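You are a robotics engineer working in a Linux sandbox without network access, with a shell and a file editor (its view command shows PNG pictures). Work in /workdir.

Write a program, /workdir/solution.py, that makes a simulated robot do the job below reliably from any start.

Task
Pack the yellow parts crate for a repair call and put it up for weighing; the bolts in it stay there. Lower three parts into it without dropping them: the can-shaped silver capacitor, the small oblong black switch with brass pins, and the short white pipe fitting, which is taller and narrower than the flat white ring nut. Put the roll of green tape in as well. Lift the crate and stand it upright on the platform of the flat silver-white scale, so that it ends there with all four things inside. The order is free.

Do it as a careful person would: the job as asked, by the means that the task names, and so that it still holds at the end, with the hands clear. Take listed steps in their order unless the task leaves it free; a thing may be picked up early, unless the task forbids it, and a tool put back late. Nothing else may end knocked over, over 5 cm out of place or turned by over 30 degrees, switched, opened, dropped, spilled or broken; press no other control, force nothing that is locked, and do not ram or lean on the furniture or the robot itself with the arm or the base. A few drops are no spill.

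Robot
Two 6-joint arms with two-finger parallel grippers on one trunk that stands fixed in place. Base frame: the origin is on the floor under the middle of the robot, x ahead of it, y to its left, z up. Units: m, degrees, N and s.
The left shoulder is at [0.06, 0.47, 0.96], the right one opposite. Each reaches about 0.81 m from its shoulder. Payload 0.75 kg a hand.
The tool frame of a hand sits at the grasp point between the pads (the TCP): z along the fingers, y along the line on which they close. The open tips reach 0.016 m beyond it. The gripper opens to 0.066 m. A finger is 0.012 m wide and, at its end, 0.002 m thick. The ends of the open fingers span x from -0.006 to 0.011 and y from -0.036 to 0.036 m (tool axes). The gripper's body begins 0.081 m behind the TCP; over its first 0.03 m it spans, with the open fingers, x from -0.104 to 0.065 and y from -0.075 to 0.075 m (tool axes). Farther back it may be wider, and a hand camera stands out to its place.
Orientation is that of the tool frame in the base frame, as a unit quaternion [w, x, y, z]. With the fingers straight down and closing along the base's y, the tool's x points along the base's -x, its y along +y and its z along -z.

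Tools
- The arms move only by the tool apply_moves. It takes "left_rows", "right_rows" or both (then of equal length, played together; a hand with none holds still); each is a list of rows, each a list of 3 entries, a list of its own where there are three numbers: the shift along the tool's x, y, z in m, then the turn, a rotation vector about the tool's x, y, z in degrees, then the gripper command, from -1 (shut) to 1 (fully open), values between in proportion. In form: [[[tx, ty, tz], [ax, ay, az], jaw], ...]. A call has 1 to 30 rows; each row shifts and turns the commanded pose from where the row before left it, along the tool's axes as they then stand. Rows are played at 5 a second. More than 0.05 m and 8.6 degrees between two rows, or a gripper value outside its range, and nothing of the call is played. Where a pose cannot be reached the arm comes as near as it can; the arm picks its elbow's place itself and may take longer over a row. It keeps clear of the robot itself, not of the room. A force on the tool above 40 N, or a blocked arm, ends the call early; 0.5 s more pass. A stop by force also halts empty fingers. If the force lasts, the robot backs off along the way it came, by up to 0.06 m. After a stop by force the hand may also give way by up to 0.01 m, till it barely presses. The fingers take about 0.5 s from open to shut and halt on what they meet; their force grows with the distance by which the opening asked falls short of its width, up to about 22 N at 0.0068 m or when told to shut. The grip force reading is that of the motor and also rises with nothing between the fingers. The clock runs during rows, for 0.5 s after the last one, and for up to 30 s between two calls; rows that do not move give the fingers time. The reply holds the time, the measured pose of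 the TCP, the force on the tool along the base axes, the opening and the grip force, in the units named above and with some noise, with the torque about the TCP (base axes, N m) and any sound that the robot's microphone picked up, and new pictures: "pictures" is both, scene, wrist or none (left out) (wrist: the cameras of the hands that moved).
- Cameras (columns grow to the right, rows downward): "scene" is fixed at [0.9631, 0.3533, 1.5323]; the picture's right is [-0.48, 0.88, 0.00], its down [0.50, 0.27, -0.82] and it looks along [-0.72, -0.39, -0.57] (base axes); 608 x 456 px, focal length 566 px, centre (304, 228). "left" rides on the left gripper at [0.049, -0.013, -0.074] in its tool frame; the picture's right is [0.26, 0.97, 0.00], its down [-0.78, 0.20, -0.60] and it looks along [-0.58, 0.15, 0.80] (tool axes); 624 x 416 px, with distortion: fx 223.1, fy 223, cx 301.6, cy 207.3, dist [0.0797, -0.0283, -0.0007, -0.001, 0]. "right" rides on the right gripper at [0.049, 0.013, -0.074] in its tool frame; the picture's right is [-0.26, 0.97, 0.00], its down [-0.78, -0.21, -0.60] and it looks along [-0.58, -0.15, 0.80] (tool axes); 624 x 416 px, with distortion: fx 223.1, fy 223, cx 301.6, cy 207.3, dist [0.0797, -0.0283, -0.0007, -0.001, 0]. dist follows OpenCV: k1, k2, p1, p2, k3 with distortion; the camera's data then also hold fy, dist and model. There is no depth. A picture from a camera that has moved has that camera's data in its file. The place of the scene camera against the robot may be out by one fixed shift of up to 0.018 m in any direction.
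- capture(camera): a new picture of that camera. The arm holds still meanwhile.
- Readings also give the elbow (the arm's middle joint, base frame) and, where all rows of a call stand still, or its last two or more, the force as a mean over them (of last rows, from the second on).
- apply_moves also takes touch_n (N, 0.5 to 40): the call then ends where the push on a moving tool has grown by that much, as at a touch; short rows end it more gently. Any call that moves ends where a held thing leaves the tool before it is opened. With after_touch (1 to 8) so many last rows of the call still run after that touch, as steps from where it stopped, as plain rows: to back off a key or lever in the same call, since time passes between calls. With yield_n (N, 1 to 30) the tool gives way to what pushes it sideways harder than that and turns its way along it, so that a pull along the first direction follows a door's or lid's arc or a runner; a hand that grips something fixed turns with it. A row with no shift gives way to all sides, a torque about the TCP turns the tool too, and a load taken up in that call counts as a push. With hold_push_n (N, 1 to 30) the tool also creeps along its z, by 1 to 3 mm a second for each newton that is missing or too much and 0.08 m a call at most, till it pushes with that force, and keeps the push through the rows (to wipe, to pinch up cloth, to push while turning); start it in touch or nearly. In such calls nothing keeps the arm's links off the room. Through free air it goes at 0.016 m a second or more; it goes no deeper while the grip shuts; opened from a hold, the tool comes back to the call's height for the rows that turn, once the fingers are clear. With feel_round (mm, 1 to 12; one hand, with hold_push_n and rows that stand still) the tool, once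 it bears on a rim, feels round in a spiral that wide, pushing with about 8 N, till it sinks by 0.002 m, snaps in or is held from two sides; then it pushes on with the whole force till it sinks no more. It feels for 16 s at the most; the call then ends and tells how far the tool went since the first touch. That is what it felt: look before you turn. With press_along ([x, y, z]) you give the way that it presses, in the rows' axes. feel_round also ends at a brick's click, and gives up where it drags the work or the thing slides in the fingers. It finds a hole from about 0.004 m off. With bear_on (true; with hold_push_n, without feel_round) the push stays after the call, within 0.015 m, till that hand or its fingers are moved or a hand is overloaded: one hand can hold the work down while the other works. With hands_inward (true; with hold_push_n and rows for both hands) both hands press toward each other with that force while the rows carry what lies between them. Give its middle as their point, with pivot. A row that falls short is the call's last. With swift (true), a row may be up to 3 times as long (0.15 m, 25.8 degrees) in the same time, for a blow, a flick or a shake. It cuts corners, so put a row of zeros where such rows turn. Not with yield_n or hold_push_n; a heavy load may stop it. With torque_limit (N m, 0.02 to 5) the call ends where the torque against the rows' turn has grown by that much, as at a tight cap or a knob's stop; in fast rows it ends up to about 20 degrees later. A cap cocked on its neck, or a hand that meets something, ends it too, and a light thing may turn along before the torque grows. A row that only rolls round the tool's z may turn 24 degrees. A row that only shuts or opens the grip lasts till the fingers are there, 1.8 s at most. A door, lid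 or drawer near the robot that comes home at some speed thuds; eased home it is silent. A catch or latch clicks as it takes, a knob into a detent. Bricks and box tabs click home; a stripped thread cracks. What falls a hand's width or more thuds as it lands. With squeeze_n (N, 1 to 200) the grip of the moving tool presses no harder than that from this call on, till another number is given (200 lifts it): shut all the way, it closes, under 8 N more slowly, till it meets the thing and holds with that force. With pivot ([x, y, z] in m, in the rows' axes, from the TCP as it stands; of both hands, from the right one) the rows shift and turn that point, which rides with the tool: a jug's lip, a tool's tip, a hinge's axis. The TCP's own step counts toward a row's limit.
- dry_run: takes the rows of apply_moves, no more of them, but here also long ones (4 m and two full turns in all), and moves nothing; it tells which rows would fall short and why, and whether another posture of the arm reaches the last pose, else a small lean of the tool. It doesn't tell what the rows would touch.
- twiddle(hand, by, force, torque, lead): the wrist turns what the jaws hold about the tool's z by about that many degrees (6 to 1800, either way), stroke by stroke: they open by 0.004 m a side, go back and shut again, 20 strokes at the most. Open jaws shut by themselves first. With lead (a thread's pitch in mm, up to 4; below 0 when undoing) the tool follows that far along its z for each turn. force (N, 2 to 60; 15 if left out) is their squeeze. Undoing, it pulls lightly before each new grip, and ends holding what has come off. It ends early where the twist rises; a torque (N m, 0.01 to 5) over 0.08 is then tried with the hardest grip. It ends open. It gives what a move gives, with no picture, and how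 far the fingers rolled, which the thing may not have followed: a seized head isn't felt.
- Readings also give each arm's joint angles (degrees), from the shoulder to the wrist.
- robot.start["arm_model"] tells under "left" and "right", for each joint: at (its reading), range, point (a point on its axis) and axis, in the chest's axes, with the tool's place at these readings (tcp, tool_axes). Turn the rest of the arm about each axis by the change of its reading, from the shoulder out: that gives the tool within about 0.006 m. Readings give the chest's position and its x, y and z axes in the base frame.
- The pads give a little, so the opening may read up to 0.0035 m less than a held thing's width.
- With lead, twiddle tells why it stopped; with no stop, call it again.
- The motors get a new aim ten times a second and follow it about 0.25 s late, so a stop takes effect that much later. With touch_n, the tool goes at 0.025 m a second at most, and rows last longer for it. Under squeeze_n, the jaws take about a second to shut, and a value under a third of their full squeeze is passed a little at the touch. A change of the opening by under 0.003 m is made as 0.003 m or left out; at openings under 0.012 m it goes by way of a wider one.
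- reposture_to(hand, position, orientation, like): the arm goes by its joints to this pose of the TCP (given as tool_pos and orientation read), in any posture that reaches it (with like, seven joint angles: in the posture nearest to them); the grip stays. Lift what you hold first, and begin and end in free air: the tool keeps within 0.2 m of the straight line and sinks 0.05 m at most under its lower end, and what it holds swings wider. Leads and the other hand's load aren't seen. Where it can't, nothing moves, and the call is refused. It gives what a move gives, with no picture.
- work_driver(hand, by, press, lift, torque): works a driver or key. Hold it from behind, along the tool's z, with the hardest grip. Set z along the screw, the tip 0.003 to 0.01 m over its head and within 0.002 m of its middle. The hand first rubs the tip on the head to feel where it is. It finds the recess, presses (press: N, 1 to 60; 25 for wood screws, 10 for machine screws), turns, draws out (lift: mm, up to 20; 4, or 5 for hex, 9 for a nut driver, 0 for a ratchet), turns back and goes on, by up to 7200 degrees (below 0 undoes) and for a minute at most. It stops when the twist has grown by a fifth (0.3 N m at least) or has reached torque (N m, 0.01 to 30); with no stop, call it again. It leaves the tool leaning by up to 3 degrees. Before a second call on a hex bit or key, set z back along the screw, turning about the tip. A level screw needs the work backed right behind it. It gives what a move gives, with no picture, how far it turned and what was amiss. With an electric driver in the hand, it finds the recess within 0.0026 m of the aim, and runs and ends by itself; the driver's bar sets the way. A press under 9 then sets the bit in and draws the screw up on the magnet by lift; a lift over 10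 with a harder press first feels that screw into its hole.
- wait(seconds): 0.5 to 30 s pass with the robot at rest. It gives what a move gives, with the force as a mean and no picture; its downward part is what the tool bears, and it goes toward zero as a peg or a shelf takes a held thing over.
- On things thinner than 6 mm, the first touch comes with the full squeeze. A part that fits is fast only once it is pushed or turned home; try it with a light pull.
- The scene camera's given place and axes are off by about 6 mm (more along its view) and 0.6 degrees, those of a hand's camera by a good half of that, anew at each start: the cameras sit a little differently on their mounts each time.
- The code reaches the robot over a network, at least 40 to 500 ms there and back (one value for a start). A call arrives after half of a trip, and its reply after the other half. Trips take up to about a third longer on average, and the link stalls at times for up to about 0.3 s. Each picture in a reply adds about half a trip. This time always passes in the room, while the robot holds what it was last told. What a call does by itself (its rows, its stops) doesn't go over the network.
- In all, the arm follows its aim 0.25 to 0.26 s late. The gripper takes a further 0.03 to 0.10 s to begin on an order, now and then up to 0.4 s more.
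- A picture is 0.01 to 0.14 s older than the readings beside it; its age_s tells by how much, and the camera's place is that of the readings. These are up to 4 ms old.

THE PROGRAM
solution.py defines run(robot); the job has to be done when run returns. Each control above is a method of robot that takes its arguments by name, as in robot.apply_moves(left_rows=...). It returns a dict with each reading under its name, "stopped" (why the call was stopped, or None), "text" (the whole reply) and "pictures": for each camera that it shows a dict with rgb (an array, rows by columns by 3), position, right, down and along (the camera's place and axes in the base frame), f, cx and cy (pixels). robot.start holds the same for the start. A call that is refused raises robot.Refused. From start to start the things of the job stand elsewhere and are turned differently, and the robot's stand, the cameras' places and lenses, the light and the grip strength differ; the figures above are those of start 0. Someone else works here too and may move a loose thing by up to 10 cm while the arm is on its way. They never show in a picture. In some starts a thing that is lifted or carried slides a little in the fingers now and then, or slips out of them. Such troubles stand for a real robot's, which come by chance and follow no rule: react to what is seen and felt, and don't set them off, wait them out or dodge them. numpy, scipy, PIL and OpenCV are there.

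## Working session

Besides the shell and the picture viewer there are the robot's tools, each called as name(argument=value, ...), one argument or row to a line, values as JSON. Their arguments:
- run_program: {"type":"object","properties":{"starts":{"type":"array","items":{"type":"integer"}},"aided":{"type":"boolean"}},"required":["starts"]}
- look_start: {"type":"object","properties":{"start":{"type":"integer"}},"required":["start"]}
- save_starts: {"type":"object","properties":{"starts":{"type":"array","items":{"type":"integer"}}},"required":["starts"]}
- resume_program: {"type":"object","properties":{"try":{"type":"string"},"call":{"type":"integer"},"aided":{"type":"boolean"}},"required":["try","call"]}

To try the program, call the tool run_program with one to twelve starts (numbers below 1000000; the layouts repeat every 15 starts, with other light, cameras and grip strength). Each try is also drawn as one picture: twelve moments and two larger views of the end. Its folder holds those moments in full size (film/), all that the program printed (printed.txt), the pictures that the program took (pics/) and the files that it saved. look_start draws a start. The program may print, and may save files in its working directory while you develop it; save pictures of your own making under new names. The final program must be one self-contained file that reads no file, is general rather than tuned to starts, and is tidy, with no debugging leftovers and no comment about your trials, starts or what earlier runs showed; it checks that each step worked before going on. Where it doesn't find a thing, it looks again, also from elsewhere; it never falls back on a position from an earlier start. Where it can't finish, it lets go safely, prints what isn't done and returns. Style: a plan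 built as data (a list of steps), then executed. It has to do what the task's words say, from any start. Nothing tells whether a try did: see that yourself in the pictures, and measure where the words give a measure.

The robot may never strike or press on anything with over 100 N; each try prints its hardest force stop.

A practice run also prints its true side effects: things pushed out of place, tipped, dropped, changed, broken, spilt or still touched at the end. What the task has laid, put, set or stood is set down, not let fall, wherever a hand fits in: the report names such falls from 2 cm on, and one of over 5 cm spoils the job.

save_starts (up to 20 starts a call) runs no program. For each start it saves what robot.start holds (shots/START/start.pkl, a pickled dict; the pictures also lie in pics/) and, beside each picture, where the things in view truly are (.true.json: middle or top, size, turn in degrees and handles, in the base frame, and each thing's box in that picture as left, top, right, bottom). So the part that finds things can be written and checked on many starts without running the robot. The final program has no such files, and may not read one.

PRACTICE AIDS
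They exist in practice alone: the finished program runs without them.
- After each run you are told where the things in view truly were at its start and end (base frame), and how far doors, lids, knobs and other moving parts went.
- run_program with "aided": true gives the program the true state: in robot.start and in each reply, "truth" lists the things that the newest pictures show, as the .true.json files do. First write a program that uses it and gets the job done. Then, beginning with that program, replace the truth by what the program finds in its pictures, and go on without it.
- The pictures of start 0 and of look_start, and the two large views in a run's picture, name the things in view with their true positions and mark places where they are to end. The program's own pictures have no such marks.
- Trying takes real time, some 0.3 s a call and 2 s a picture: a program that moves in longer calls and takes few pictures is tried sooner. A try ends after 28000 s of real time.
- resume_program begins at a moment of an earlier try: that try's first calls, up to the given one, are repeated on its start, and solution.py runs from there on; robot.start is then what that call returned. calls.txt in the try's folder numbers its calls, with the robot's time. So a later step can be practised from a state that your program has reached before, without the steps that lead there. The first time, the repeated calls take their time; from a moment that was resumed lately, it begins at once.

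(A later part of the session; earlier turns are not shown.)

```bash
cd /workdir && wc -l src/*.py dev/trace.py && cat src/00_head.py src/05_shapes.py
```

```text
  165 src/00_head.py
  200 src/05_shapes.py
  222 src/10_view.py
  170 src/20_arm.py
  189 src/30_plan.py
  414 src/40_job.py
   35 src/90_run.py
   20 dev/trace.py
 1415 total
"""Pack the yellow parts crate and stand it on the scale.

Things are found by matching their known shapes in the pictures.  Every grasp and every set-down is
aimed with the hand's own camera, because the joint readings are some degrees off.  Lengths are in
metres, angles in degrees, and a pose is a 4 x 4 matrix.
"""
from dataclasses import dataclass, field, replace
from itertools import chain

import cv2
import numpy as np
from scipy.spatial import ConvexHull
from scipy.spatial.transform import Rotation

BENCH_Z = 0.86


# ---------------------------------------------------------------------------------------------
# Geometry
# ---------------------------------------------------------------------------------------------

def frame(position=(0, 0, 0), rotation=np.eye(3)):
    """A pose, or a stack of them."""
    pose = np.zeros(np.broadcast_shapes(np.shape(position)[:-1], np.shape(rotation)[:-2]) + (4, 4))
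    pose[..., :3, :3], pose[..., :3, 3], pose[..., 3, 3] = rotation, position, 1
    return pose


def spin(x=0.0, y=0.0, z=0.0):
    """The rotation matrix of a rotation vector in degrees, or a stack of them."""
    return Rotation.from_rotvec(np.stack(np.broadcast_arrays(x, y, z), -1), degrees=True).as_matrix()


def turn_of(rotation):
    return Rotation.from_matrix(rotation[:3, :3]).as_rotvec(degrees=True)


def inverse(pose):
    return frame(-pose[:3, :3].T @ pose[:3, 3], pose[:3, :3].T)


def carry(pose, points):
    """Points given in the frame of a pose, or of each in a stack, in outer axes."""
    if pose.ndim == 3:
        return points @ pose[:, :3, :3].transpose(0, 2, 1) + pose[:, None, :3, 3]
    return np.asarray(points) @ pose[:3, :3].T + pose[:3, 3]


def shifted(pose, by):
    return frame(by) @ pose


def nudged(pose, change):
    """The pose moved by change[:3] and turned about its own origin by change[3:], in outer axes."""
    return frame(pose[..., :3, 3] + change[..., :3], spin(*change[..., 3:].T) @ pose[..., :3, :3])


def difference(pose, reference):
    """The change that nudges the reference onto the pose."""
    return np.r_[pose[:3, 3] - reference[:3, 3], turn_of(pose[:3, :3] @ reference[:3, :3].T)]


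def between(start, end, share):
    return nudged(start, share * difference(end, start))


def standing(x, y, yaw=0.0, z=BENCH_Z):
    return frame((x, y, z), spin(z=yaw))


def yaw_of(pose):
    return float(np.degrees(np.arctan2(pose[1, 0], pose[0, 0])))


def wrapped(angle, period=360.0):
    return (angle + period / 2) % period - period / 2


def unit(vectors):
    return vectors / (np.linalg.norm(vectors, axis=-1, keepdims=True) + 1e-12)


def box(xs, ys, zs):
    return np.array([(x, y, z) for x in xs for y in ys for z in zs])


def circle(radius, z, count=32, centre=(0, 0)):
    angle = np.linspace(0, 2 * np.pi, count, endpoint=False)
    return np.c_[centre[0] + radius * np.cos(angle), centre[1] + radius * np.sin(angle), np.full(count, z)]


def rounded(half_x, half_y, radius, z, per_corner=4):
    """The outline of a level rectangle with round corners."""
    points = []
    for k, (sx, sy) in enumerate(((1, 1), (-1, 1), (-1, -1), (1, -1))):
        for angle in np.radians(90 * k + np.linspace(0, 90, per_corner)):
            points.append((sx * (half_x - radius) + radius * np.cos(angle),
                           sy * (half_y - radius) + radius * np.sin(angle), z))
    return np.array(points)


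class Solid:
    """The convex hull of some points, with samples along its edges."""

    def __init__(self, *points, spacing=0.003):
        hull = ConvexHull(np.vstack(points))
        self.corners = hull.points[hull.vertices]
        self.planes = np.unique(hull.equations.round(6), axis=0)
        samples = []
        for face, (corners, neighbours) in enumerate(zip(hull.simplices, hull.neighbors)):
            for k, other in enumerate(neighbours):
                one, two = hull.equations[face, :3], hull.equations[other, :3]
                if other > face and one @ two < 0.9999:
                    a, b = hull.points[np.delete(corners, k)]
                    count = int(np.ceil(np.linalg.norm(b - a) / spacing))
                    samples += [(a + (b - a) * (i + 0.5) / count, unit(b - a), one, two) for i in range(count)]
        self.points, self.tangents, self.faces_a, self.faces_b = np.array(samples).transpose(1, 0, 2)

    def outline(self, eye):
        """The edge samples on the outline seen from the eye, and the outward direction at each."""
        sight = self.points - eye
        seen = np.sum(self.faces_a * sight, 1) * np.sum(self.faces_b * sight, 1) < 0
        outward = unit(np.cross(self.tangents[seen], sight[seen]))
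        outward *= np.sign(np.sum(outward * (self.faces_a + self.faces_b)[seen], 1))[:, None]
        return self.points[seen], outward

    def crossing(self, eye, rays):
        """Where each ray from the eye enters the solid, in ray lengths; infinite if it misses."""
        slope = rays @ self.planes[:, :3].T
        slope[np.abs(slope) < 1e-12] = 1e-12
        at = -(self.planes[:, :3] @ eye + self.planes[:, 3]) / slope
        enter = np.where(slope < 0, at, 0).max(1)
        leave = np.where(slope > 0, at, np.inf).min(1)
        return np.where(enter < leave, enter, np.inf)


def outline_of(solids, eye):
    """The outline of several solids together: points and outward directions."""
    points, outward = map(np.vstack, zip(*(solid.outline(eye) for solid in solids)))
    free = np.ones(len(points), bool)
    for solid in solids:
        free &= np.isinf(solid.crossing(eye, points + 0.0005 * outward - eye))
    return points[free], outward[free]


@dataclass
class Block:
    """An upright box with round corners that stands on the origin of its pose."""
    pose: np.ndarray
    size: tuple   # half its x, half its y, its height
    radius: float = 0.0

    def gaps(self, points):
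        """How far the points lie beside the block, and how far over or under it; below 0 within."""
        local = cv2.transform(points.reshape(-1, 1, 3).astype(np.float32, copy=False), inverse(self.pose)[:3])
        x, y, z = (part.reshape(points.shape[:-1]) for part in cv2.split(local))
        x, y = np.abs(x) - (self.size[0] - self.radius), np.abs(y) - (self.size[1] - self.radius)
        return corner_distance(x, y) - self.radius, np.abs(z - self.size[2] / 2) - self.size[2] / 2

    def distance(self, points):
        return corner_distance(*self.gaps(points))


def corner_distance(a, b):
    return np.sqrt(np.maximum(a, 0) ** 2 + np.maximum(b, 0) ** 2) + np.minimum(np.maximum(a, b), 0)


# ---------------------------------------------------------------------------------------------
# What the things look like
# ---------------------------------------------------------------------------------------------

YELLOW, GREEN, LIGHT, DARK = range(4)


def tones_of(rgb):
    """How yellow, green, light and dark each pixel is; a difference of 1 is a clear contrast."""
    red, green, blue = np.moveaxis(np.maximum(rgb, 0), -1, 0)
    return np.dstack([(np.minimum(red, 1.15 * green) - blue) / 50,
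                      (green - np.maximum(red, blue)) / 30,
                      np.log(np.minimum(np.minimum(red, green), blue) + 40) / 0.3,
                      np.log(np.maximum(np.maximum(red, green), blue) + 10) / -0.3]).astype(np.float32)


@dataclass
class Outline:
    """The outline of solids.  The tone falls toward the outside (sign 1) or may go either way (0)."""
    solids: list
    tone: int
    sign: int = 1
    hidden_by: tuple = ()

    def seen_from(self, eye):
        points, outward = outline_of(self.solids, eye)
        for solid in self.hidden_by:
            seen = solid.crossing(eye, points - eye) > 1
            points, outward = points[seen], outward[seen]
        return points, outward


@dataclass
class Rim:
    """A circular edge on a top face.  The tone falls (sign 1) or rises (-1) outward, or either (0)."""
    radius: float
    z: float
    tone: int
    sign: int = 1
    centre: tuple = (0, 0)

    def seen_from(self, eye):
        points = circle(self.radius, self.z, int(2100 * self.radius), self.centre)
        radial = points - [*self.centre, self.z]
        outward = unit(np.cross(np.cross([0, 0, 1], radial), points - eye))
        return points, outward * np.sign(np.sum(outward * radial, 1))[:, None]


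@dataclass
class Mark:
    """Most of the high points show more of the tone, by the step, than the lowest share of the low ones."""
    tone: int
    high: np.ndarray
    low: np.ndarray
    step: float
    share: float = 0.5


@dataclass
class Grip:
    """Where the fingertips go in the thing's frame, the width they meet there and the opening to come with."""
    tips: tuple
    width: float
    opening: float

    @property
    def release(self):
        return min(self.width + 0.016, self.opening)


@dataclass(eq=False)
class Shape:
    """A thing in one way of lying.  Its frame has the origin on the support under its middle, z up."""
    size: tuple            # half its x, half its y, its height
    radius: float          # of its corners, seen from above
    edges: list
    marks: list = field(default_factory=list)
    grips: list = field(default_factory=list)
    yaw_range: float = 360
    tippy: bool = False

    def __post_init__(self):
        self.hull = Solid(*(rounded(*self.size[:2], self.radius, z, 5) for z in (0, self.size[2])), spacing=0.012)
        self.round = self.radius == self.size[0] == self.size[1]

    def block(self, pose):
        return Block(pose, self.size, self.radius)

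    def turned_like(self, pose, other):
        """The same as the pose for this shape, but with a yaw as near as may be to the other's."""
        turn = yaw_of(inverse(pose) @ other)
        return pose @ frame(rotation=spin(z=turn if self.round else 180 * round(turn / 180)))

    def shift_between(self, one, other):
        """How far any part of the shape lies off between two poses."""
        return np.linalg.norm(carry(self.turned_like(one, other), self.hull.corners)
                              - carry(other, self.hull.corners), axis=1).max()

    def seen_from(self, eye):
        """Samples of the edges: points, outward directions, tones and signs."""
        parts = [(*edge.seen_from(eye), edge) for edge in self.edges]
        return (np.vstack([points for points, _, _ in parts]), np.vstack([outward for _, outward, _ in parts]),
                np.concatenate([[edge.tone] * len(points) for points, _, edge in parts]).astype(int),
                np.concatenate([[edge.sign] * len(points) for points, _, edge in parts]))


def patch(half_x, half_y, z, centre=(0, 0), count=5):
    xs, ys = np.meshgrid(np.linspace(-half_x, half_x, count), np.linspace(-half_y, half_y, count))
    return np.c_[centre[0] + xs.ravel(), centre[1] + ys.ravel(), np.full(xs.size, z)]


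def disc(radius, y, z):
    """A circle round an axis that runs along y at height z."""
    return circle(radius, y, 24)[:, [0, 2, 1]] + [0, 0, z]


def crate_shape():
    """Its y runs from the low end wall to the high one."""
    top, foot = rounded(0.0748, 0.1172, 0.006, 0.1243), rounded(0.0723, 0.1148, 0.006, 0.001)
    solids = [Solid(foot, foot + (top - foot) * 0.535), Solid(top[top[:, 1] > 0], foot[foot[:, 1] > 0])]
    for side in (1, -1):
        solids.append(Solid(top[top[:, 0] * side > 0], foot[foot[:, 0] * side > 0],
                            [(side * 0.064, -0.1172, 0.1243), (side * 0.061, -0.1148, 0.001)]))
    return Shape((0.075, 0.1175, 0.125), 0.006, [Outline(solids, YELLOW)])


def scale_shape():
    """Its display and its tare button are at the -y end."""
    plate = Solid(rounded(0.0845, 0.1095, 0.018, 0.018, 6), rounded(0.0845, 0.1095, 0.018, 0.0165, 6))
    button = (0.055, -0.086)
    return Shape((0.085, 0.11, 0.018), 0.018, [Outline([plate], LIGHT, 0), Rim(0.009, 0.02, DARK, 1, button)],
                 [Mark(DARK, circle(0.006, 0.02, 12, button), circle(0.016, 0.018, 12, button), 0.15)])


def tape_shapes():
    roll, top = Solid(circle(0.031, 0), circle(0.031, 0.019)), circle(0.0255, 0.019, 16)
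    flat = Shape((0.031, 0.031, 0.019), 0.031, [Outline([roll], GREEN), Rim(0.0202, 0.019, GREEN, -1)],
                 [Mark(GREEN, top, circle(0.04, 0.019, 16), 0.7), Mark(GREEN, top, circle(0.014, 0.019, 8), 0.7)],
                 [Grip((0, side * 0.0235, 0.007), 0.013, 0.036) for side in (1, -1)], yaw_range=0)
    wheel = Solid(disc(0.031, -0.0095, 0.031), disc(0.031, 0.0095, 0.031))
    on_edge = Shape((0.031, 0.0095, 0.062), 0.002, [Outline([wheel], GREEN)],
                    [Mark(GREEN, patch(0.012, 0.005, 0.06), patch(0.05, 0.05, 0.03, count=2), 0.7)],
                    [Grip((0, 0, 0.042), 0.019, 0.05)], yaw_range=180)
    return [flat, on_edge]


def fitting_shapes():
    shapes = []
    for outer, bore in ((0.034, 0.0234), (0.030, 0.0243)):
        top = circle((outer + bore) / 2, 0.042, 16)
        shapes.append(Shape((0.034, 0.034, 0.042), 0.034, [Rim(outer, 0.042, LIGHT), Rim(bore, 0.042, LIGHT, -1)],
                            [Mark(LIGHT, top, circle(0.043, 0.042, 16), 1.0)],
                            [Grip((0, side * (outer + bore) / 2, 0.026), outer - bore, 0.04) for side in (1, -1)],
                            yaw_range=0))
    tube = [Solid(disc(0.030, -0.021, 0.030), disc(0.030, 0.021, 0.034)),
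            Solid(disc(0.034, 0.016, 0.034), disc(0.034, 0.021, 0.034))]
    return shapes + [Shape((0.034, 0.022, 0.068), 0.002, [Outline(tube, LIGHT)],
                           [Mark(LIGHT, patch(0.012, 0.014, 0.06), patch(0.055, 0.045, 0.03, count=2), 0.8)],
                           [Grip((0, 0, 0.045), 0.042, 0.066)])]


def capacitor_shapes():
    can = [Solid(circle(0.0187, 0), circle(0.0187, 0.087)), Solid(circle(0.0195, 0.086), circle(0.0195, 0.087))]
    cups = [Solid(circle(0.0044, 0.087, 12, (x, 0)), circle(0.0044, 0.088, 12, (x, 0))) for x in (0.0078, -0.0078)]
    lid = box((-0.005, 0, 0.005), (-0.011, 0.011), [0.087])
    upright = Shape((0.0195, 0.0195, 0.099), 0.0195,
                    [Outline(can, LIGHT, 0), Rim(0.0156, 0.087, LIGHT), Outline(cups, DARK)],
                    [Mark(DARK, patch(0.0015, 0.0015, 0.088, (x, 0), 3), lid, 1.0) for x in (0.0078, -0.0078)],
                    [Grip((0, 0, 0.066), 0.038, 0.066)], yaw_range=180, tippy=True)
    log = Solid(*(disc(0.019, x, 0.019)[:, [1, 0, 2]] for x in (-0.0435, 0.0435)))
    lying = Shape((0.055, 0.0195, 0.039), 0.002, [Outline([log], LIGHT, 0)],
                  [Mark(LIGHT, patch(0.035, 0.005, 0.037), patch(0.035, 0.03, 0.019, count=2), 0.4)],
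                  [Grip((0, 0, 0.010), 0.038, 0.066)], yaw_range=180)
    return [upright, lying]


def switch_shapes():
    body = Solid(*(rounded(0.032 - inset, 0.013 - inset, max(0.0055 - inset, 0.0008), z) for inset, z in (
        (0.0055, 0), (0.0016, 0.0016), (0, 0.0055), (0, 0.0205), (0.0016, 0.0244), (0.0055, 0.026))))
    pins = [Solid(box((0.0325, 0.043), (y - 0.003, y + 0.003), (0.0125, 0.0135))) for y in (0.006, -0.006)]
    shapes = []
    for side in (-1, 1):
        port = Solid(*(disc(radius, side * y, 0.013) + [0.009, 0, 0]
                       for radius, y in ((0.013, 0.012), (0.013, 0.016), (0.003, 0.0197))))
        shapes.append(Shape((0.043, 0.018, 0.026), 0.008,
                            [Outline([body, port], DARK), Outline(pins, YELLOW, hidden_by=(body,))],
                            grips=[Grip((-0.013, 0, 0.007), 0.026, 0.056)]))
    return shapes


CRATE, SCALE = crate_shape(), scale_shape()
SHAPES = {"tape": tape_shapes(), "fitting": fitting_shapes(),
          "capacitor": capacitor_shapes(), "switch": switch_shapes()}   # the usual way of lying comes first
CRATE_WALLS = [((0, 0.1145, 0), (0.075, 0.003, 0.125)), ((0, 0.111, 0.11), (0.075, 0.0065, 0.015)),
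               ((0, -0.115, 0), (0.075, 0.0025, 0.068)),
               *(((side * 0.0725, 0, 0), (0.0025, 0.1175, 0.125)) for side in (1, -1)),
               *(((side * 0.069, -0.115, 0), (0.006, 0.0025, 0.125)) for side in (1, -1))]
FLOOR_Z, BOLTS_Z = 0.004, 0.013   # the top of the crate's floor and of the bolts on it
```

```bash
cd /workdir && cat src/10_view.py
```

```text
# ---------------------------------------------------------------------------------------------
# Finding shapes in pictures
# ---------------------------------------------------------------------------------------------

HALF_TURN = frame(rotation=spin(z=180))
# How loosely a pose is known: three shifts and three turns.
FIXED, RESTING, LEVEL = np.zeros(6), (0.006, 0.006, 0, 0, 0, 3), (0.02, 0.02, 0, 0, 0, 15)
HELD, TUMBLED = (0.004, 0.004, 0.004, 6, 6, 6), (0.01, 0.01, 0.008, 8, 8, 10)
# How far a fit looks for the edges in each of its rounds, in pixels.
CLOSELY, WIDELY = (6, 4, 3, 3), (24, 16, 10, 6, 4, 3)


def sample(image, pixels):
    """The image's values at an array of pixels of two dimensions; 0 outside it."""
    pixels = np.clip(pixels, -1e4, 1e4).astype(np.float32)
    return cv2.remap(image, pixels[..., 0], pixels[..., 1], cv2.INTER_LINEAR)


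def camera_pose(picture):
    axes = np.c_[picture["right"], picture["down"], picture["along"]]
    return frame(picture["position"], Rotation.from_matrix(axes).as_matrix())


@dataclass
class Match:
    """A shape fitted to a picture."""
    shape: Shape
    pose: np.ndarray
    correction: np.ndarray   # the change to the camera's pose that goes with it
    support: float           # the share of the visible edge samples that lie on an edge in the picture
    visible: float           # the share of the edge samples that are in sight
    marked: bool             # whether the shape's marks show

    def good(self, support=0.6, visible=0.5):
        return self.marked and self.support >= support and self.visible >= visible

    @property
    def quality(self):
        return self.marked + self.support * self.visible ** 0.5


class View:
    """One picture without its lens distortion.

    `error` is how far the camera is known to be from its given pose (three shifts, three turns about
    the pivot); it is shared with later pictures of that camera.  `doubt` is how wrong that may still be.
    """

    def __init__(self, picture, pivot, error, doubt):
        self.given, self.given_pivot = camera_pose(picture), frame(pivot)
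        self.error, self.doubt = error, np.array(doubt, float)
        self.correct(np.zeros(6))
        self.f, self.centre = picture["f"], np.array([picture["cx"], picture["cy"]]) - 0.5
        self.rgb = picture["rgb"].astype(np.float32)
        self.clear = np.ones(self.rgb.shape[:2], np.float32)
        self.blinds = []
        if "dist" in picture:
            wanted = np.array([[self.f, 0, self.centre[0]], [0, self.f, self.centre[1]], [0, 0, 1]])
            lens = wanted.copy()
            lens[1, 1] = picture["fy"]
            maps = cv2.initUndistortRectifyMap(lens, np.array(picture["dist"]), None, wanted,
                                               self.clear.shape[::-1], cv2.CV_32FC1)
            self.rgb = cv2.remap(self.rgb, *maps, cv2.INTER_CUBIC, borderMode=cv2.BORDER_REPLICATE)
            self.clear = cv2.remap(self.clear, *maps, cv2.INTER_NEAREST)
        self.tones = tones_of(cv2.GaussianBlur(self.rgb, (0, 0), 0.6))

    def correct(self, change):
        self.error += change
        pivot = nudged(self.given_pivot, self.error)
        self.pose, self.pivot = pivot @ inverse(self.given_pivot) @ self.given, pivot[:3, 3]

    def pixels(self, points, pose=np.eye(4)):
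        """Where points, given in the frame of the pose, lie in the picture."""
        seen = carry(inverse(self.pose) @ pose, points)
        return self.centre + self.f * seen[..., :2] / np.maximum(seen[..., 2:], 1e-4)

    def rays(self, pixels):
        flat = (np.asarray(pixels, float) - self.centre) / self.f
        return np.concatenate([flat, np.ones_like(flat[..., :1])], -1) @ self.pose[:3, :3].T

    def on_level(self, pixels, z):
        """The points at height z that these pixels show."""
        rays = self.rays(pixels)
        return self.pose[:3, 3] + rays * ((z - self.pose[2, 3]) / np.minimum(rays[..., 2:], -1e-3))

    def eye_in(self, pose):
        return carry(inverse(pose), self.pose[:3, 3])

    def cover(self, solids, pose, margin):
        """Leave out the pixels that show these solids, and a margin round them."""
        height, width = self.clear.shape
        coarse = np.dstack(np.meshgrid(np.arange(1, width, 3), np.arange(1, height, 3)))
        rays = self.rays(coarse).reshape(-1, 3) @ pose[:3, :3]
        hit = np.any([np.isfinite(solid.crossing(self.eye_in(pose), rays)) for solid in solids], 0)
        hit = cv2.resize(hit.reshape(coarse.shape[:2]).astype(np.uint8), (width, height),
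                         interpolation=cv2.INTER_NEAREST)
        self.clear[cv2.dilate(hit, np.ones((2 * margin + 1,) * 2, np.uint8)) > 0] = 0

    def in_sight(self, points, pose):
        """Which points lie in the clear part of the picture and not behind one of the blinds."""
        seen = sample(self.clear, self.pixels(points, pose)[None])[0] > 0.99
        for solid, place in self.blinds:
            eye = self.eye_in(place)
            seen &= solid.crossing(eye, carry(inverse(place) @ pose, points) - eye) > 1
        return seen

    def normals(self, points, outward, pose):
        """The edges' outward normals in the picture."""
        pixels = self.pixels(points, pose)
        along = unit(self.pixels(points + 1e-4 * unit(np.cross(outward, points - self.eye_in(pose))), pose) - pixels)
        normals = along[:, ::-1] * [1, -1]
        return normals * np.sign(np.sum(normals * (self.pixels(points + 1e-4 * outward, pose) - pixels), 1))[:, None]

    def marks_show(self, shape, pose):
        for mark in shape.marks:
            high, low = (sample(self.tones, self.pixels(points, pose)[None])[0, self.in_sight(points, pose), mark.tone]
                         for points in (mark.high, mark.low))
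            if not len(high) or not len(low) or np.median(high) - np.quantile(low, mark.share) < mark.step:
                return False
        return True

    def measure(self, shape, pose, reach):
        """Look for the shape's edges within so many pixels of where the pose puts them.

        Gives the edge points that were found, their pixels and normals, how many were in sight and
        how many there are.
        """
        points, outward, tones, signs = shape.seen_from(self.eye_in(pose))
        pixels, normals = self.pixels(points, pose), self.normals(points, outward, pose)
        offsets = np.arange(-reach - 2.0, reach + 3.0)
        lines = pixels[:, None] + normals[:, None] * offsets[:, None]
        across = (normals[:, ::-1] * [1, -1])[:, None]
        rows = np.arange(len(points))
        values = sum(sample(self.tones, lines + k * across) for k in (-1, 0, 1))[rows, :, tones] / 3
        clear = sample(self.clear, lines) > 0.99
        drop = (values[:, :-2] - values[:, 2:]) * (clear[:, :-2] & clear[:, 2:])
        drop = np.where(signs[:, None] == 0, np.abs(drop), drop * signs[:, None])
        best = 1 + np.argmax(drop[:, 1:-1] * (1 - 0.4 * (offsets[2:-2] / reach) ** 2), 1)
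        before, peak, after = (drop[rows, best + k] for k in (-1, 0, 1))
        offset = offsets[best + 1] + np.clip((before - after) / 2 / np.minimum(before - 2 * peak + after, -1e-4), -1, 1)
        visible = self.in_sight(points, pose) & clear[:, reach + 1:reach + 4].all(1)
        targets = pixels + normals * offset[:, None]
        sideways = (sample(self.tones, targets[:, None] + across) - sample(self.tones, targets[:, None] - across))
        found = visible & (peak > 0.2) & (np.abs(sideways[rows, 0, tones]) < 0.6 * peak)
        return points[found], targets[found], normals[found], int(visible.sum()), len(points)

    def fit(self, shape, pose, looseness, reaches=CLOSELY):
        """Move the shape (by about `looseness`) and the camera (by about its doubt) till the edges agree."""
        spread, state, pivot = np.r_[self.doubt, looseness], np.zeros(12), frame(self.pivot)

        def apparent():
            change = state * spread
            return pivot @ inverse(nudged(pivot, change[:6])) @ nudged(pose, change[6:])

        for reach in reaches:
            points, targets, normals, visible, total = self.measure(shape, apparent(), reach)
            noise = max(0.7, reach / 5)
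            for _ in range(3 if len(points) > 5 else 0):
                now = apparent()
                pixels, world = self.pixels(points, now), carry(now, points)
                misses = np.sum((pixels - targets) * normals, 1)
                slope = np.c_[self.f * normals, -np.sum((pixels - self.centre) * normals, 1)] @ self.pose[:3, :3].T
                slope /= ((world - self.pose[:3, 3]) @ self.pose[:3, 2])[:, None]
                jacobian = spread * np.c_[-slope, -np.radians(np.cross(world - self.pivot, slope)),
                                          slope, np.radians(np.cross(world - now[:3, 3], slope))]
                weights = min(1, 40 / len(points)) / (noise ** 2 + misses ** 2)
                state -= np.linalg.solve(jacobian.T @ (jacobian * weights[:, None]) + np.eye(12),
                                         jacobian.T @ (weights * misses) + state)
        now, change = apparent(), state * spread
        misses = np.sum((self.pixels(points, now) - targets) * normals, 1)
        tolerance = max(1.2, 0.001 * self.f / np.linalg.norm(self.eye_in(now)))
        return Match(shape, nudged(pose, change[6:]), change[:6], np.sum(np.abs(misses) < tolerance) / max(visible, 1),
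                     visible / total, self.marks_show(shape, now))

    def search(self, shape, area, z, looseness=LEVEL, count=12):
        """Matches of the shape, standing at height z anywhere in the area (x from, to, y from, to)."""
        extent = max(shape.size[:2])
        step = 0.006 if extent > 0.06 else 0.003
        yaws = np.arange(0, max(shape.yaw_range, 1), 6 if extent > 0.06 else 15)
        slopes = {}
        guesses = []
        xs, ys = np.arange(area[0], area[1], step), np.arange(area[2], area[3], step)
        for tile_xs in np.array_split(xs, 1 + int(np.ptp(xs) / 0.125)):
            for tile_ys in np.array_split(ys, 1 + int(np.ptp(ys) / 0.125)):
                spots = np.stack(np.meshgrid(tile_xs, tile_ys, [z]), -1).reshape(-1, 3)
                if extent < 0.06:
                    spots = spots[self.in_sight(spots + [0, 0, shape.size[2]], np.eye(4))]
                if len(spots):
                    middle = spots.mean(0)
                    blur = max(1, round(0.6 * step * self.f / np.linalg.norm(middle - self.pose[:3, 3])))
                    if blur not in slopes:
                        slopes[blur] = self.slopes(blur)
                    for yaw in yaws:
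                        scores = self.agreement(shape, frame(middle, spin(z=yaw)), spots - middle, slopes[blur])
                        guesses.append((scores.max(), *spots[scores.argmax()], yaw))
        chosen = []
        for _, x, y, _, yaw in sorted(guesses, reverse=True):
            if len(chosen) < count and all(np.hypot(x - u, y - v) > extent / 2 or abs(wrapped(yaw - w)) > 100
                                           for u, v, w in chosen):
                chosen.append((x, y, yaw))
        matches = [self.fit(shape, standing(x, y, yaw, z), looseness) for x, y, yaw in chosen]
        if matches and shape.yaw_range == 360:
            matches.append(self.fit(shape, max(matches, key=lambda match: match.quality).pose @ HALF_TURN, looseness))
        return matches

    def slopes(self, blur):
        """The direction in which each tone falls, shortened where it hardly does; indexed tone, row, column."""
        smooth = cv2.GaussianBlur(self.tones, (0, 0), blur)
        falls = -np.stack(np.gradient(smooth, axis=(1, 0)), -1) * blur
        falls *= (self.clear[..., None] / (np.linalg.norm(falls, axis=-1) + 0.08))[..., None]
        return np.pad(np.moveaxis(falls, 2, 0), ((0, 0), (1, 1), (1, 1), (0, 0)))

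    def agreement(self, shape, pose, shifts, slopes):
        """How well the shape's edges run along the picture's, for each shift of the pose."""
        points, outward, tones, signs = shape.seen_from(self.eye_in(pose))
        points, outward, tones, signs = (part[::max(1, len(signs) // 48)] for part in (points, outward, tones, signs))
        pixels = self.pixels(carry(pose, points) + shifts[:, None]) + 1.5
        pixels = np.clip(pixels, 0, np.array(slopes.shape[2:0:-1]) - 1).astype(int)
        along = np.einsum("spi,pi->sp", slopes[tones, pixels[..., 1], pixels[..., 0]], self.normals(points, outward, pose))
        return np.mean(np.where(signs == 0, along ** 2, signs * along * np.abs(along)), 1)
```

```bash
cd /workdir && cat src/20_arm.py
```

```text
# ---------------------------------------------------------------------------------------------
# The arms
# ---------------------------------------------------------------------------------------------

FULL_GAP, EMPTY_GAP = 0.066, 0.002
TIP = 0.016                             # the fingertips lie this far beyond the TCP
UPPER_ARM, FOREARM, WRIST = 0.3059, 0.3, 0.1997
PLAY = np.array([0.18, 1.05, 0.35])     # by so much waist, shoulder and elbow trail their command either way
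SAG = np.array([0.0, -0.6, 0.0])        # and by so much the command has to bear their weight
POINTING_DOWN = np.diag([-1.0, 1.0, -1.0])
HAND_BODY = [box((-0.02, 0.005), (-0.075, 0.075), (-0.081, -0.105)), box((0.005, 0.03), (-0.075, 0.075), (-0.081, -0.1)),
             box((0.03, 0.067), (-0.028, 0.028), (-0.073, -0.1)), box((-0.04, 0.04), (-0.04, 0.04), (-0.135, -0.23)),
             *([(x, y, z) for x, z in profile for y in (-0.025, 0.025)] for profile in (
                 ((-0.02, -0.098), (-0.04, -0.098), (-0.064, -0.122), (-0.02, -0.135)),
                 ((-0.064, -0.122), (-0.103, -0.102), (-0.114, -0.124), (-0.075, -0.145))))]


class Trouble(Exception):
    """A step did not go as planned."""


def fingers(gap):
    sections = ((0.006, (0.001, 0.003), TIP), (0.029, (0.007, 0.028), -0.05), (0.022, (0.008, 0.028), -0.081))
    return [Solid(*(box((-x, x), side * (gap / 2 + np.array(ys)), [z]) for x, ys, z in sections), spacing=0.011)
            for side in (1, -1)]


def points_of(solids):
    return np.vstack([np.vstack([solid.corners, solid.points]) for solid in solids])


BODY_POINTS = points_of(Solid(corners, spacing=0.011) for corners in HAND_BODY)


def hand_points(gap):
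    return np.vstack([points_of(fingers(gap)), BODY_POINTS])


def tool_axes(yaw=0.0, forward=0.0, aside=0.0):
    """Fingers down and closing along y, then tipped toward +y and toward +x, then turned by the yaw."""
    return spin(z=yaw) @ spin(y=np.negative(forward)) @ spin(x=aside) @ POINTING_DOWN


class Arm:
    """One arm: its readings, how far they are off, and what it holds."""

    def __init__(self, name, start):
        self.name, self.side = name, 1 if name == "left" else -1
        self.shoulder = np.array([0.06, 0.47 * self.side, 0.96])
        self.rest = frame((0.3, 0.42 * self.side, 1.1), tool_axes())
        self.error, self.play = np.zeros(6), np.zeros(3)
        self.opening = self.release = FULL_GAP
        self.load = None   # a Match in the tool's frame
        self.note(start)

    def note(self, reply):
        rotation = Rotation.from_quat(np.roll(reply[f"{self.name}_orientation"], -1))
        self.read = frame(reply[f"{self.name}_tool_pos"], rotation.as_matrix())
        self.gap = reply[f"{self.name}_finger_gap"]

    @property
    def pose(self):
        return nudged(self.read, self.error)

    @property
    def jaw(self):
        return 2 * self.opening / FULL_GAP - 1

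    def points(self):
        """The hand and what it holds, in the tool's frame."""
        held = [carry(self.load.pose, points_of([self.load.shape.hull]))] if self.load else []
        return np.vstack([hand_points(self.gap), *held])

    def joints(self, poses):
        """The angles of waist, shoulder and elbow for tool poses as read, and the wrist's distance."""
        x, y, z = np.moveaxis(poses[..., :3, 3] - WRIST * poses[..., :3, 2] - self.shoulder, -1, 0)
        distance = np.sqrt(x ** 2 + y ** 2 + z ** 2)
        bend = np.arccos(np.minimum(distance / (UPPER_ARM + FOREARM), 1))
        return np.degrees([np.arctan2(y, x), np.arctan2(np.hypot(x, y), z) - bend, 2 * bend]), distance

    def overreach(self, poses):
        """How far the poses lie beyond what the arm reaches, in metres; below 0 within."""
        poses = nudged(poses, -self.error)
        (waist, shoulder, elbow), distance = self.joints(poses)
        forearm = spin(z=waist) @ spin(y=shoulder + elbow)
        wrist = np.swapaxes(forearm, -1, -2) @ poses[..., :3, :3]
        pitch = np.degrees(np.arccos(np.clip(wrist[..., 2, 2], -1, 1)))
        roll = np.degrees(np.arctan2(wrist[..., 2, 1], -wrist[..., 2, 0]))
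        return np.max([distance - 0.598, 0.24 - distance, (pitch - 122) * 0.002, (12 - pitch) * 0.002,
                       (np.abs(roll) - 160) * 0.002], 0)

    def command_for(self, pose):
        """The command under which the arm, with its joints' friction and sag, comes to read this pose."""
        (waist, shoulder, _), _ = self.joints(pose)
        axis, lag = spin(z=waist)[:, 1], SAG + self.play
        elbow = self.shoulder + spin(*axis * shoulder)[:, 2] * UPPER_ARM
        for point, turn in ((elbow, axis * lag[2]), (self.shoulder, axis * lag[1]), (self.shoulder, (0, 0, lag[0]))):
            pose = frame(point, spin(*turn)) @ frame(-point) @ pose
        return pose

    def rows(self, poses):
        rows, command, angles = [], self.command_for(self.read), self.joints(self.read)[0]
        for pose in poses:
            pose = nudged(pose, -self.error)
            change = self.joints(pose)[0] - angles
            moving = np.abs(change) > 0.05
            angles, self.play = angles + change * moving, np.where(moving, PLAY * np.sign(change), self.play)
            step = inverse(command) @ self.command_for(pose)
            shift, turn = step[:3, 3], turn_of(step)
            shift, turn = (part * min(1, most / (np.linalg.norm(part) + 1e-9)) for part, most in ((shift, 0.049), (turn, 8.5)))
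            command = command @ frame(shift, spin(*turn))
            rows.append([shift.tolist(), turn.tolist(), self.jaw])
        return rows


class Body:
    """The robot's two arms and its cameras."""

    def __init__(self, robot):
        self.robot = robot
        self.arms = [Arm(name, robot.start) for name in ("left", "right")]
        self.scene_error = np.zeros(6)

    def play(self, rows):
        reply = self.robot.apply_moves(**{f"{arm.name}_rows": rows[arm] for arm in rows}, pictures="none")
        for arm in self.arms:
            arm.note(reply)
        if reply["stopped"]:
            for arm in rows:
                arm.play = np.zeros(3)
            raise Trouble(reply["stopped"])
        if any(arm.load and arm.gap < EMPTY_GAP for arm in rows):
            raise Trouble("the fingers are empty")

    def follow(self, paths, stride=0.028):
        """Take each arm through its poses, all in step, by at most a stride in a row."""
        fine = {arm: [arm.pose] for arm in paths}
        for goals in zip(*paths.values()):
            legs = [difference(goal, fine[arm][-1]) for arm, goal in zip(paths, goals)]
            count = int(np.ceil(max(max(np.linalg.norm(leg[:3]) / stride, np.linalg.norm(leg[3:]) / 5.5, 0.5)
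                                    for leg in legs)))
            for arm, leg in zip(paths, legs):
                fine[arm] += [nudged(fine[arm][-1], leg * k / count) for k in range(1, count + 1)]
        for first in range(1, max(map(len, fine.values())), 30):
            self.play({arm: arm.rows(fine[arm][first:first + 30]) for arm in paths})

    def settle(self, goals, tolerance=0.002):
        """Make up what the soft joints left undone."""
        for _ in range(3):
            misses = {arm: np.linalg.norm(difference(goal, arm.pose)[:3]) for arm, goal in goals.items()}
            if max(misses.values()) > tolerance:
                self.follow({arm: [goal] for arm, goal in goals.items() if misses[arm] > tolerance}, 0.01)
        if max(misses.values()) > 0.012:
            raise Trouble("the hand does not get where it should")

    def grip(self, arms, opening):
        for arm in arms:
            arm.opening = opening
        self.play({arm: [[[0, 0, 0], [0, 0, 0], arm.jaw]] for arm in arms})

    def look(self, arm, doubt=(0.003, 0.003, 0.003, 0.7, 0.7, 0.7)):
        view = View(self.robot.capture(camera=arm.name)["pictures"][arm.name], arm.read[:3, 3], arm.error, doubt)
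        view.cover(fingers(arm.gap), arm.pose, 5)
        return view

    def overlook(self, doubt=FIXED):
        picture = self.robot.capture(camera="scene")["pictures"]["scene"]
        return View(picture, picture["position"], self.scene_error, doubt)
```

```bash
cd /workdir && cat src/30_plan.py
```

```text
# ---------------------------------------------------------------------------------------------
# Choosing grasps, places and ways.  A cost of 1 weighs like a fall of one millimetre.
# ---------------------------------------------------------------------------------------------

SAFE_Z = BENCH_Z + 0.165   # above this nothing is in the way
STAND_OFF = frame((0, 0, -0.055))   # a grasp is aimed from this far back
HOPELESS = 90


def lack(room, wanted):
    """The cost of having less room than wanted; it grows steeply where none is left."""
    return 24 * np.maximum(1 - room / wanted, 0) ** 2 + HOPELESS * np.clip(1 - room / (0.25 * wanted), 0, None)


def room_of(poses, points, blocks):
    """The least distance from the points to the blocks, for each pose."""
    cloud = carry(poses.astype(np.float32), points.astype(np.float32))
    return np.min([block.distance(cloud).min(1) for block in blocks], 0)


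def strain(arm, poses):
    return lack(0.005 - arm.overreach(poses), 0.016)


def minimise(cost, samples, spread, rounds, brood=12):
    """A random search that scatters new samples ever closer round the best ones.  Gives the best and its cost."""
    random, costs = np.random.default_rng(0), cost(samples)
    for k in range(rounds):
        best = np.argsort(costs)[:8]
        fresh = np.repeat(samples[best], brood, 0)
        fresh += random.normal(size=fresh.shape) * spread * 0.75 ** k
        samples, costs = np.vstack([samples[best], fresh]), np.r_[costs[best], cost(fresh)]
    return samples[costs.argmin()], costs.min()


def way_out(arm, pose, points, blocks):
    """Poses that lead up from the pose to the safe height, within reach and clear of the blocks."""
    path, scale = [], np.array([0.004, 0.004, 0.003, 3.5, 3.5, 3.0])
    while carry(pose, points)[:, 2].min() < SAFE_Z and len(path) < 30:
        def cost(swerves):
            poses = nudged(pose, swerves + [0, 0, 0.012, 0, 0, 0])
            return (lack(room_of(poses, points, blocks), 0.016) + strain(arm, poses)
                    + 0.4 * np.sum((swerves / scale) ** 2, 1))

        swerve = np.zeros((1, 6))
        swerve = minimise(cost, swerve, scale * [1, 1, 0, 1, 1, 1], 4 if cost(swerve) > 0.3 else 0, brood=8)[0]
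        pose = nudged(pose, swerve + [0, 0, 0.012, 0, 0, 0])
        path.append(pose)
    return path


def way_across(arm, start, goal, points):
    """Poses from start to goal that keep to the safe height and lean as far as the reach needs."""
    leg = difference(goal, start)
    count = int(max(np.linalg.norm(leg[:3]) / 0.027, np.linalg.norm(leg[3:]) / 5.3)) + 1
    path = []
    for k in range(1, count):
        pose = between(start, goal, k / count)
        outward = unit(pose[:3, 3] - arm.shoulder)
        turns = np.arange(0, 40.0)[:, None] * np.r_[0, 0, 0, unit(np.cross(pose[:3, 2], outward))]
        poses = nudged(pose, turns)
        poses[:, 2, 3] += np.maximum(SAFE_Z - carry(poses, points)[..., 2].min(1), 0)
        path.append(poses[np.argmin(np.maximum(arm.overreach(poses), -0.003))])
    return path + [goal]


def vantage(arm, point):
    """A pose at the safe height, as upright as the reach allows, whose fingers point at the point."""
    forward, aside = box(np.arange(0, 56, 5.0), np.arange(-40, 41, 5.0), [0])[:, :2].T
    axes = tool_axes(0, forward, aside)
    poses = frame(point + axes[..., 2] * (SAFE_Z + 0.025 - point[2]) / axes[:, 2:, 2], axes)
    return poses[np.argmin(20 * strain(arm, poses) + 2 * forward + np.abs(aside))]


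def grasp_for(arm, thing, grip, forward, blocks):
    """The best tool pose for this grip and forward lean, and its cost."""
    yaws = np.arange(-180, 180, 10.0) if thing.shape.round else np.array([0, 180.0])
    yaw, aside = box(yaws, np.arange(-16, 17, 4.0) * (not thing.shape.tippy), [0])[:, :2].T
    tips = frame(grip.tips, tool_axes(0 if thing.shape.round else yaw, forward, aside))
    poses = thing.pose @ frame(rotation=spin(z=yaw * thing.shape.round)) @ tips @ frame((0, 0, -TIP))
    points, cost = hand_points(grip.opening), 0.6 * np.abs(aside) + 0.02 * np.abs(wrapped(yaw + yaw_of(thing.pose)))
    for share in (0, 0.5, 1):
        there = poses @ between(np.eye(4), STAND_OFF, share)
        cost += (strain(arm, there) + lack(room_of(there, points, blocks), 0.02)) / 2
    cost += lack(carry(poses, points)[..., 2].min(1) - BENCH_Z + 0.001, 0.005)
    return poses[cost.argmin()], cost.min()


class Packing:
    """The inside of the crate as a place to put things."""

    CELL = 0.002
    CELLS = box(np.arange(-0.07, 0.071, CELL), np.arange(-0.114, 0.115, CELL), [FLOOR_Z]).reshape(71, 115, 3)

    def __init__(self):
        self.pose = None
        self.things = {}   # Matches in the crate's frame
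        self.bare = np.zeros(self.CELLS.shape[:2], bool)

    def walls(self):
        return [Block(self.pose @ frame(foot), size) for foot, size in CRATE_WALLS]

    def contents(self):
        return [thing.shape.block(self.pose @ thing.pose) for thing in self.things.values()]

    def spans(self, pose):
        return CRATE.block(self.pose).gaps(pose[:3, 3])[0] < 0

    def facing(self, pose):
        """The crate's pose, or that turned half round, whichever has its x away from the robot."""
        return pose if pose[0, 0] > 0 else pose @ HALF_TURN

    def take_in(self, name, thing):
        """Note a thing that has been let go inside, as it will come to rest."""
        pose = inverse(self.pose) @ thing.pose
        middle = carry(pose, (0, 0, thing.shape.size[2] / 2))
        level = max([BOLTS_Z] + [other.pose[2, 3] + other.shape.size[2] for other in self.things.values()
                                 if other.shape.block(other.pose).gaps(middle)[0] < -0.01])
        self.things[name] = replace(thing, pose=standing(*middle[:2], yaw_of(pose), min(level, pose[2, 3])))

    def note_floor(self, view):
        """Remember where the picture shows bare floor between the bolts."""
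        seen = view.in_sight(self.CELLS.reshape(-1, 3), self.pose).reshape(self.bare.shape)
        if seen.mean() > 0.1:
            yellow = sample(view.tones, view.pixels(self.CELLS, self.pose))[..., YELLOW]
            self.bare |= seen & (yellow > 0.72 * cv2.dilate(yellow * seen, np.ones((9, 9), np.uint8)))

    def bare_radius(self, places):
        radius = cv2.distanceTransform(np.pad(self.bare, 1).astype(np.uint8), cv2.DIST_L2, 5) * self.CELL
        return sample(radius, ((places - self.CELLS[0, 0, :2]) / self.CELL + 1)[None, :, ::-1])[0]

    def place_for(self, arm, load, opening, wanted):
        """The best tool pose in which to let go of the load, near the wanted place if it can be, and its cost."""
        shape, walls, contents = load.shape, self.walls(), self.contents()
        wanted = np.array(wanted) * np.sign(self.pose[0, 0])
        hand, hull = hand_points(opening), points_of([shape.hull])
        square = wrapped(yaw_of(self.pose), 180) - yaw_of(inverse(load.pose) @ frame(rotation=POINTING_DOWN))

        def judged(samples):
            x, y, lift, tilt_x, tilt_y, yaw = samples.T
            poses = frame(carry(self.pose, np.c_[x, y, 0 * x]), spin(tilt_x, tilt_y) @ spin(z=square + yaw))
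            bare = self.bare_radius(samples[:, :2])
            floor = self.pose[2, 3] + np.where(shape.tippy & (bare > shape.radius - 0.001), FLOOR_Z, BOLTS_Z)
            cloud = carry(poses, hull)
            rise, rest = floor - cloud[..., 2].min(1), floor
            middles = carry(poses, np.array([[0, 0, shape.size[2] / 2]]))[:, 0]
            for block in contents:
                top = block.pose[2, 3] + block.size[2]
                rise = np.maximum(rise, np.where(block.gaps(cloud)[0] < 0.004, top - cloud[..., 2], 0).max(1))
                rest = np.where(block.gaps(middles)[0] < -0.01, np.maximum(rest, top), rest)
            rise += np.abs(lift)
            poses[:, 2, 3] += rise
            tools = poses @ inverse(load.pose)
            fall = middles[:, 2] + rise - rest - shape.size[2] / 2
            cost = (1000 * np.maximum(fall, 0) + 3000 * np.maximum(fall - 0.012, 0) + 500 * (rest - floor)
                    + 100 * np.linalg.norm(samples[:, :2] - wanted, axis=1) + 0.1 * np.hypot(tilt_x, tilt_y)
                    + HOPELESS * ((np.abs(x) > 0.07) | (np.abs(y) > 0.11))
                    + lack(room_of(poses, hull, walls), 0.008) + lack(room_of(tools, hand, walls + contents), 0.013)
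                    + lack(carry(tools, hand)[..., 2].min(1) - floor + 0.003, 0.005)
                    + strain(arm, tools) + strain(arm, shifted(tools, (0, 0, 0.03))) / 2)
            if shape.tippy:
                cost += (2 * np.hypot(tilt_x, tilt_y) + 1500 * np.clip(shape.radius + 0.005 - bare, 0, 0.012)
                         + 1000 * (rest - floor))
            return tools, cost

        limits = np.array([0.045, 0.09, 0.01, 0, 0, 45] if shape.tippy else [0.04, 0.085, 0.015, 30, 12, 45])
        found = []
        for yaw, narrow in ((0, 0.2), (65, 1), (-65, 1)):
            samples = np.random.default_rng(1).uniform(-1, 1, (700, 6)) * limits * [1, 1, 1, 1, 1, narrow]
            found.append(minimise(lambda batch: judged(batch)[1], samples + [0, 0, 0, 0, 0, yaw],
                                  np.array([0.008, 0.012, 0.004, 5, 4, 8]), 9))
            if found[-1][1] < 12:
                break
        best, cost = min(found, key=lambda result: result[1])
        return judged(best[None])[0][0], cost


def pinch_for(arm, crate, goal, blocks):
    """The best tool pose for pinching the crate's near wall, from where it stands to the goal, and its cost."""
    along, lean = box(np.arange(0.04, 0.081, 0.005), np.arange(20, 56, 2.5), [0])[:, :2].T
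    tips = frame(np.c_[0 * along - 0.0728, arm.side * along, 0 * along + 0.094], tool_axes(-90.0 * arm.side, lean))
    holds = tips @ frame((0, 0, -TIP))
    poses, points = crate.facing(crate.pose) @ holds, hand_points(0.03)
    cost = (lack(room_of(poses, points, crate.walls()), 0.01) + lack(room_of(poses, points, blocks), 0.015)
            + strain(arm, poses) + strain(arm, shifted(crate.facing(goal), (0, 0, 0.03)) @ holds)
            + 0.1 * np.abs(lean - 35) + 100 * np.abs(along - 0.055))
    return poses[cost.argmin()], cost.min()
```

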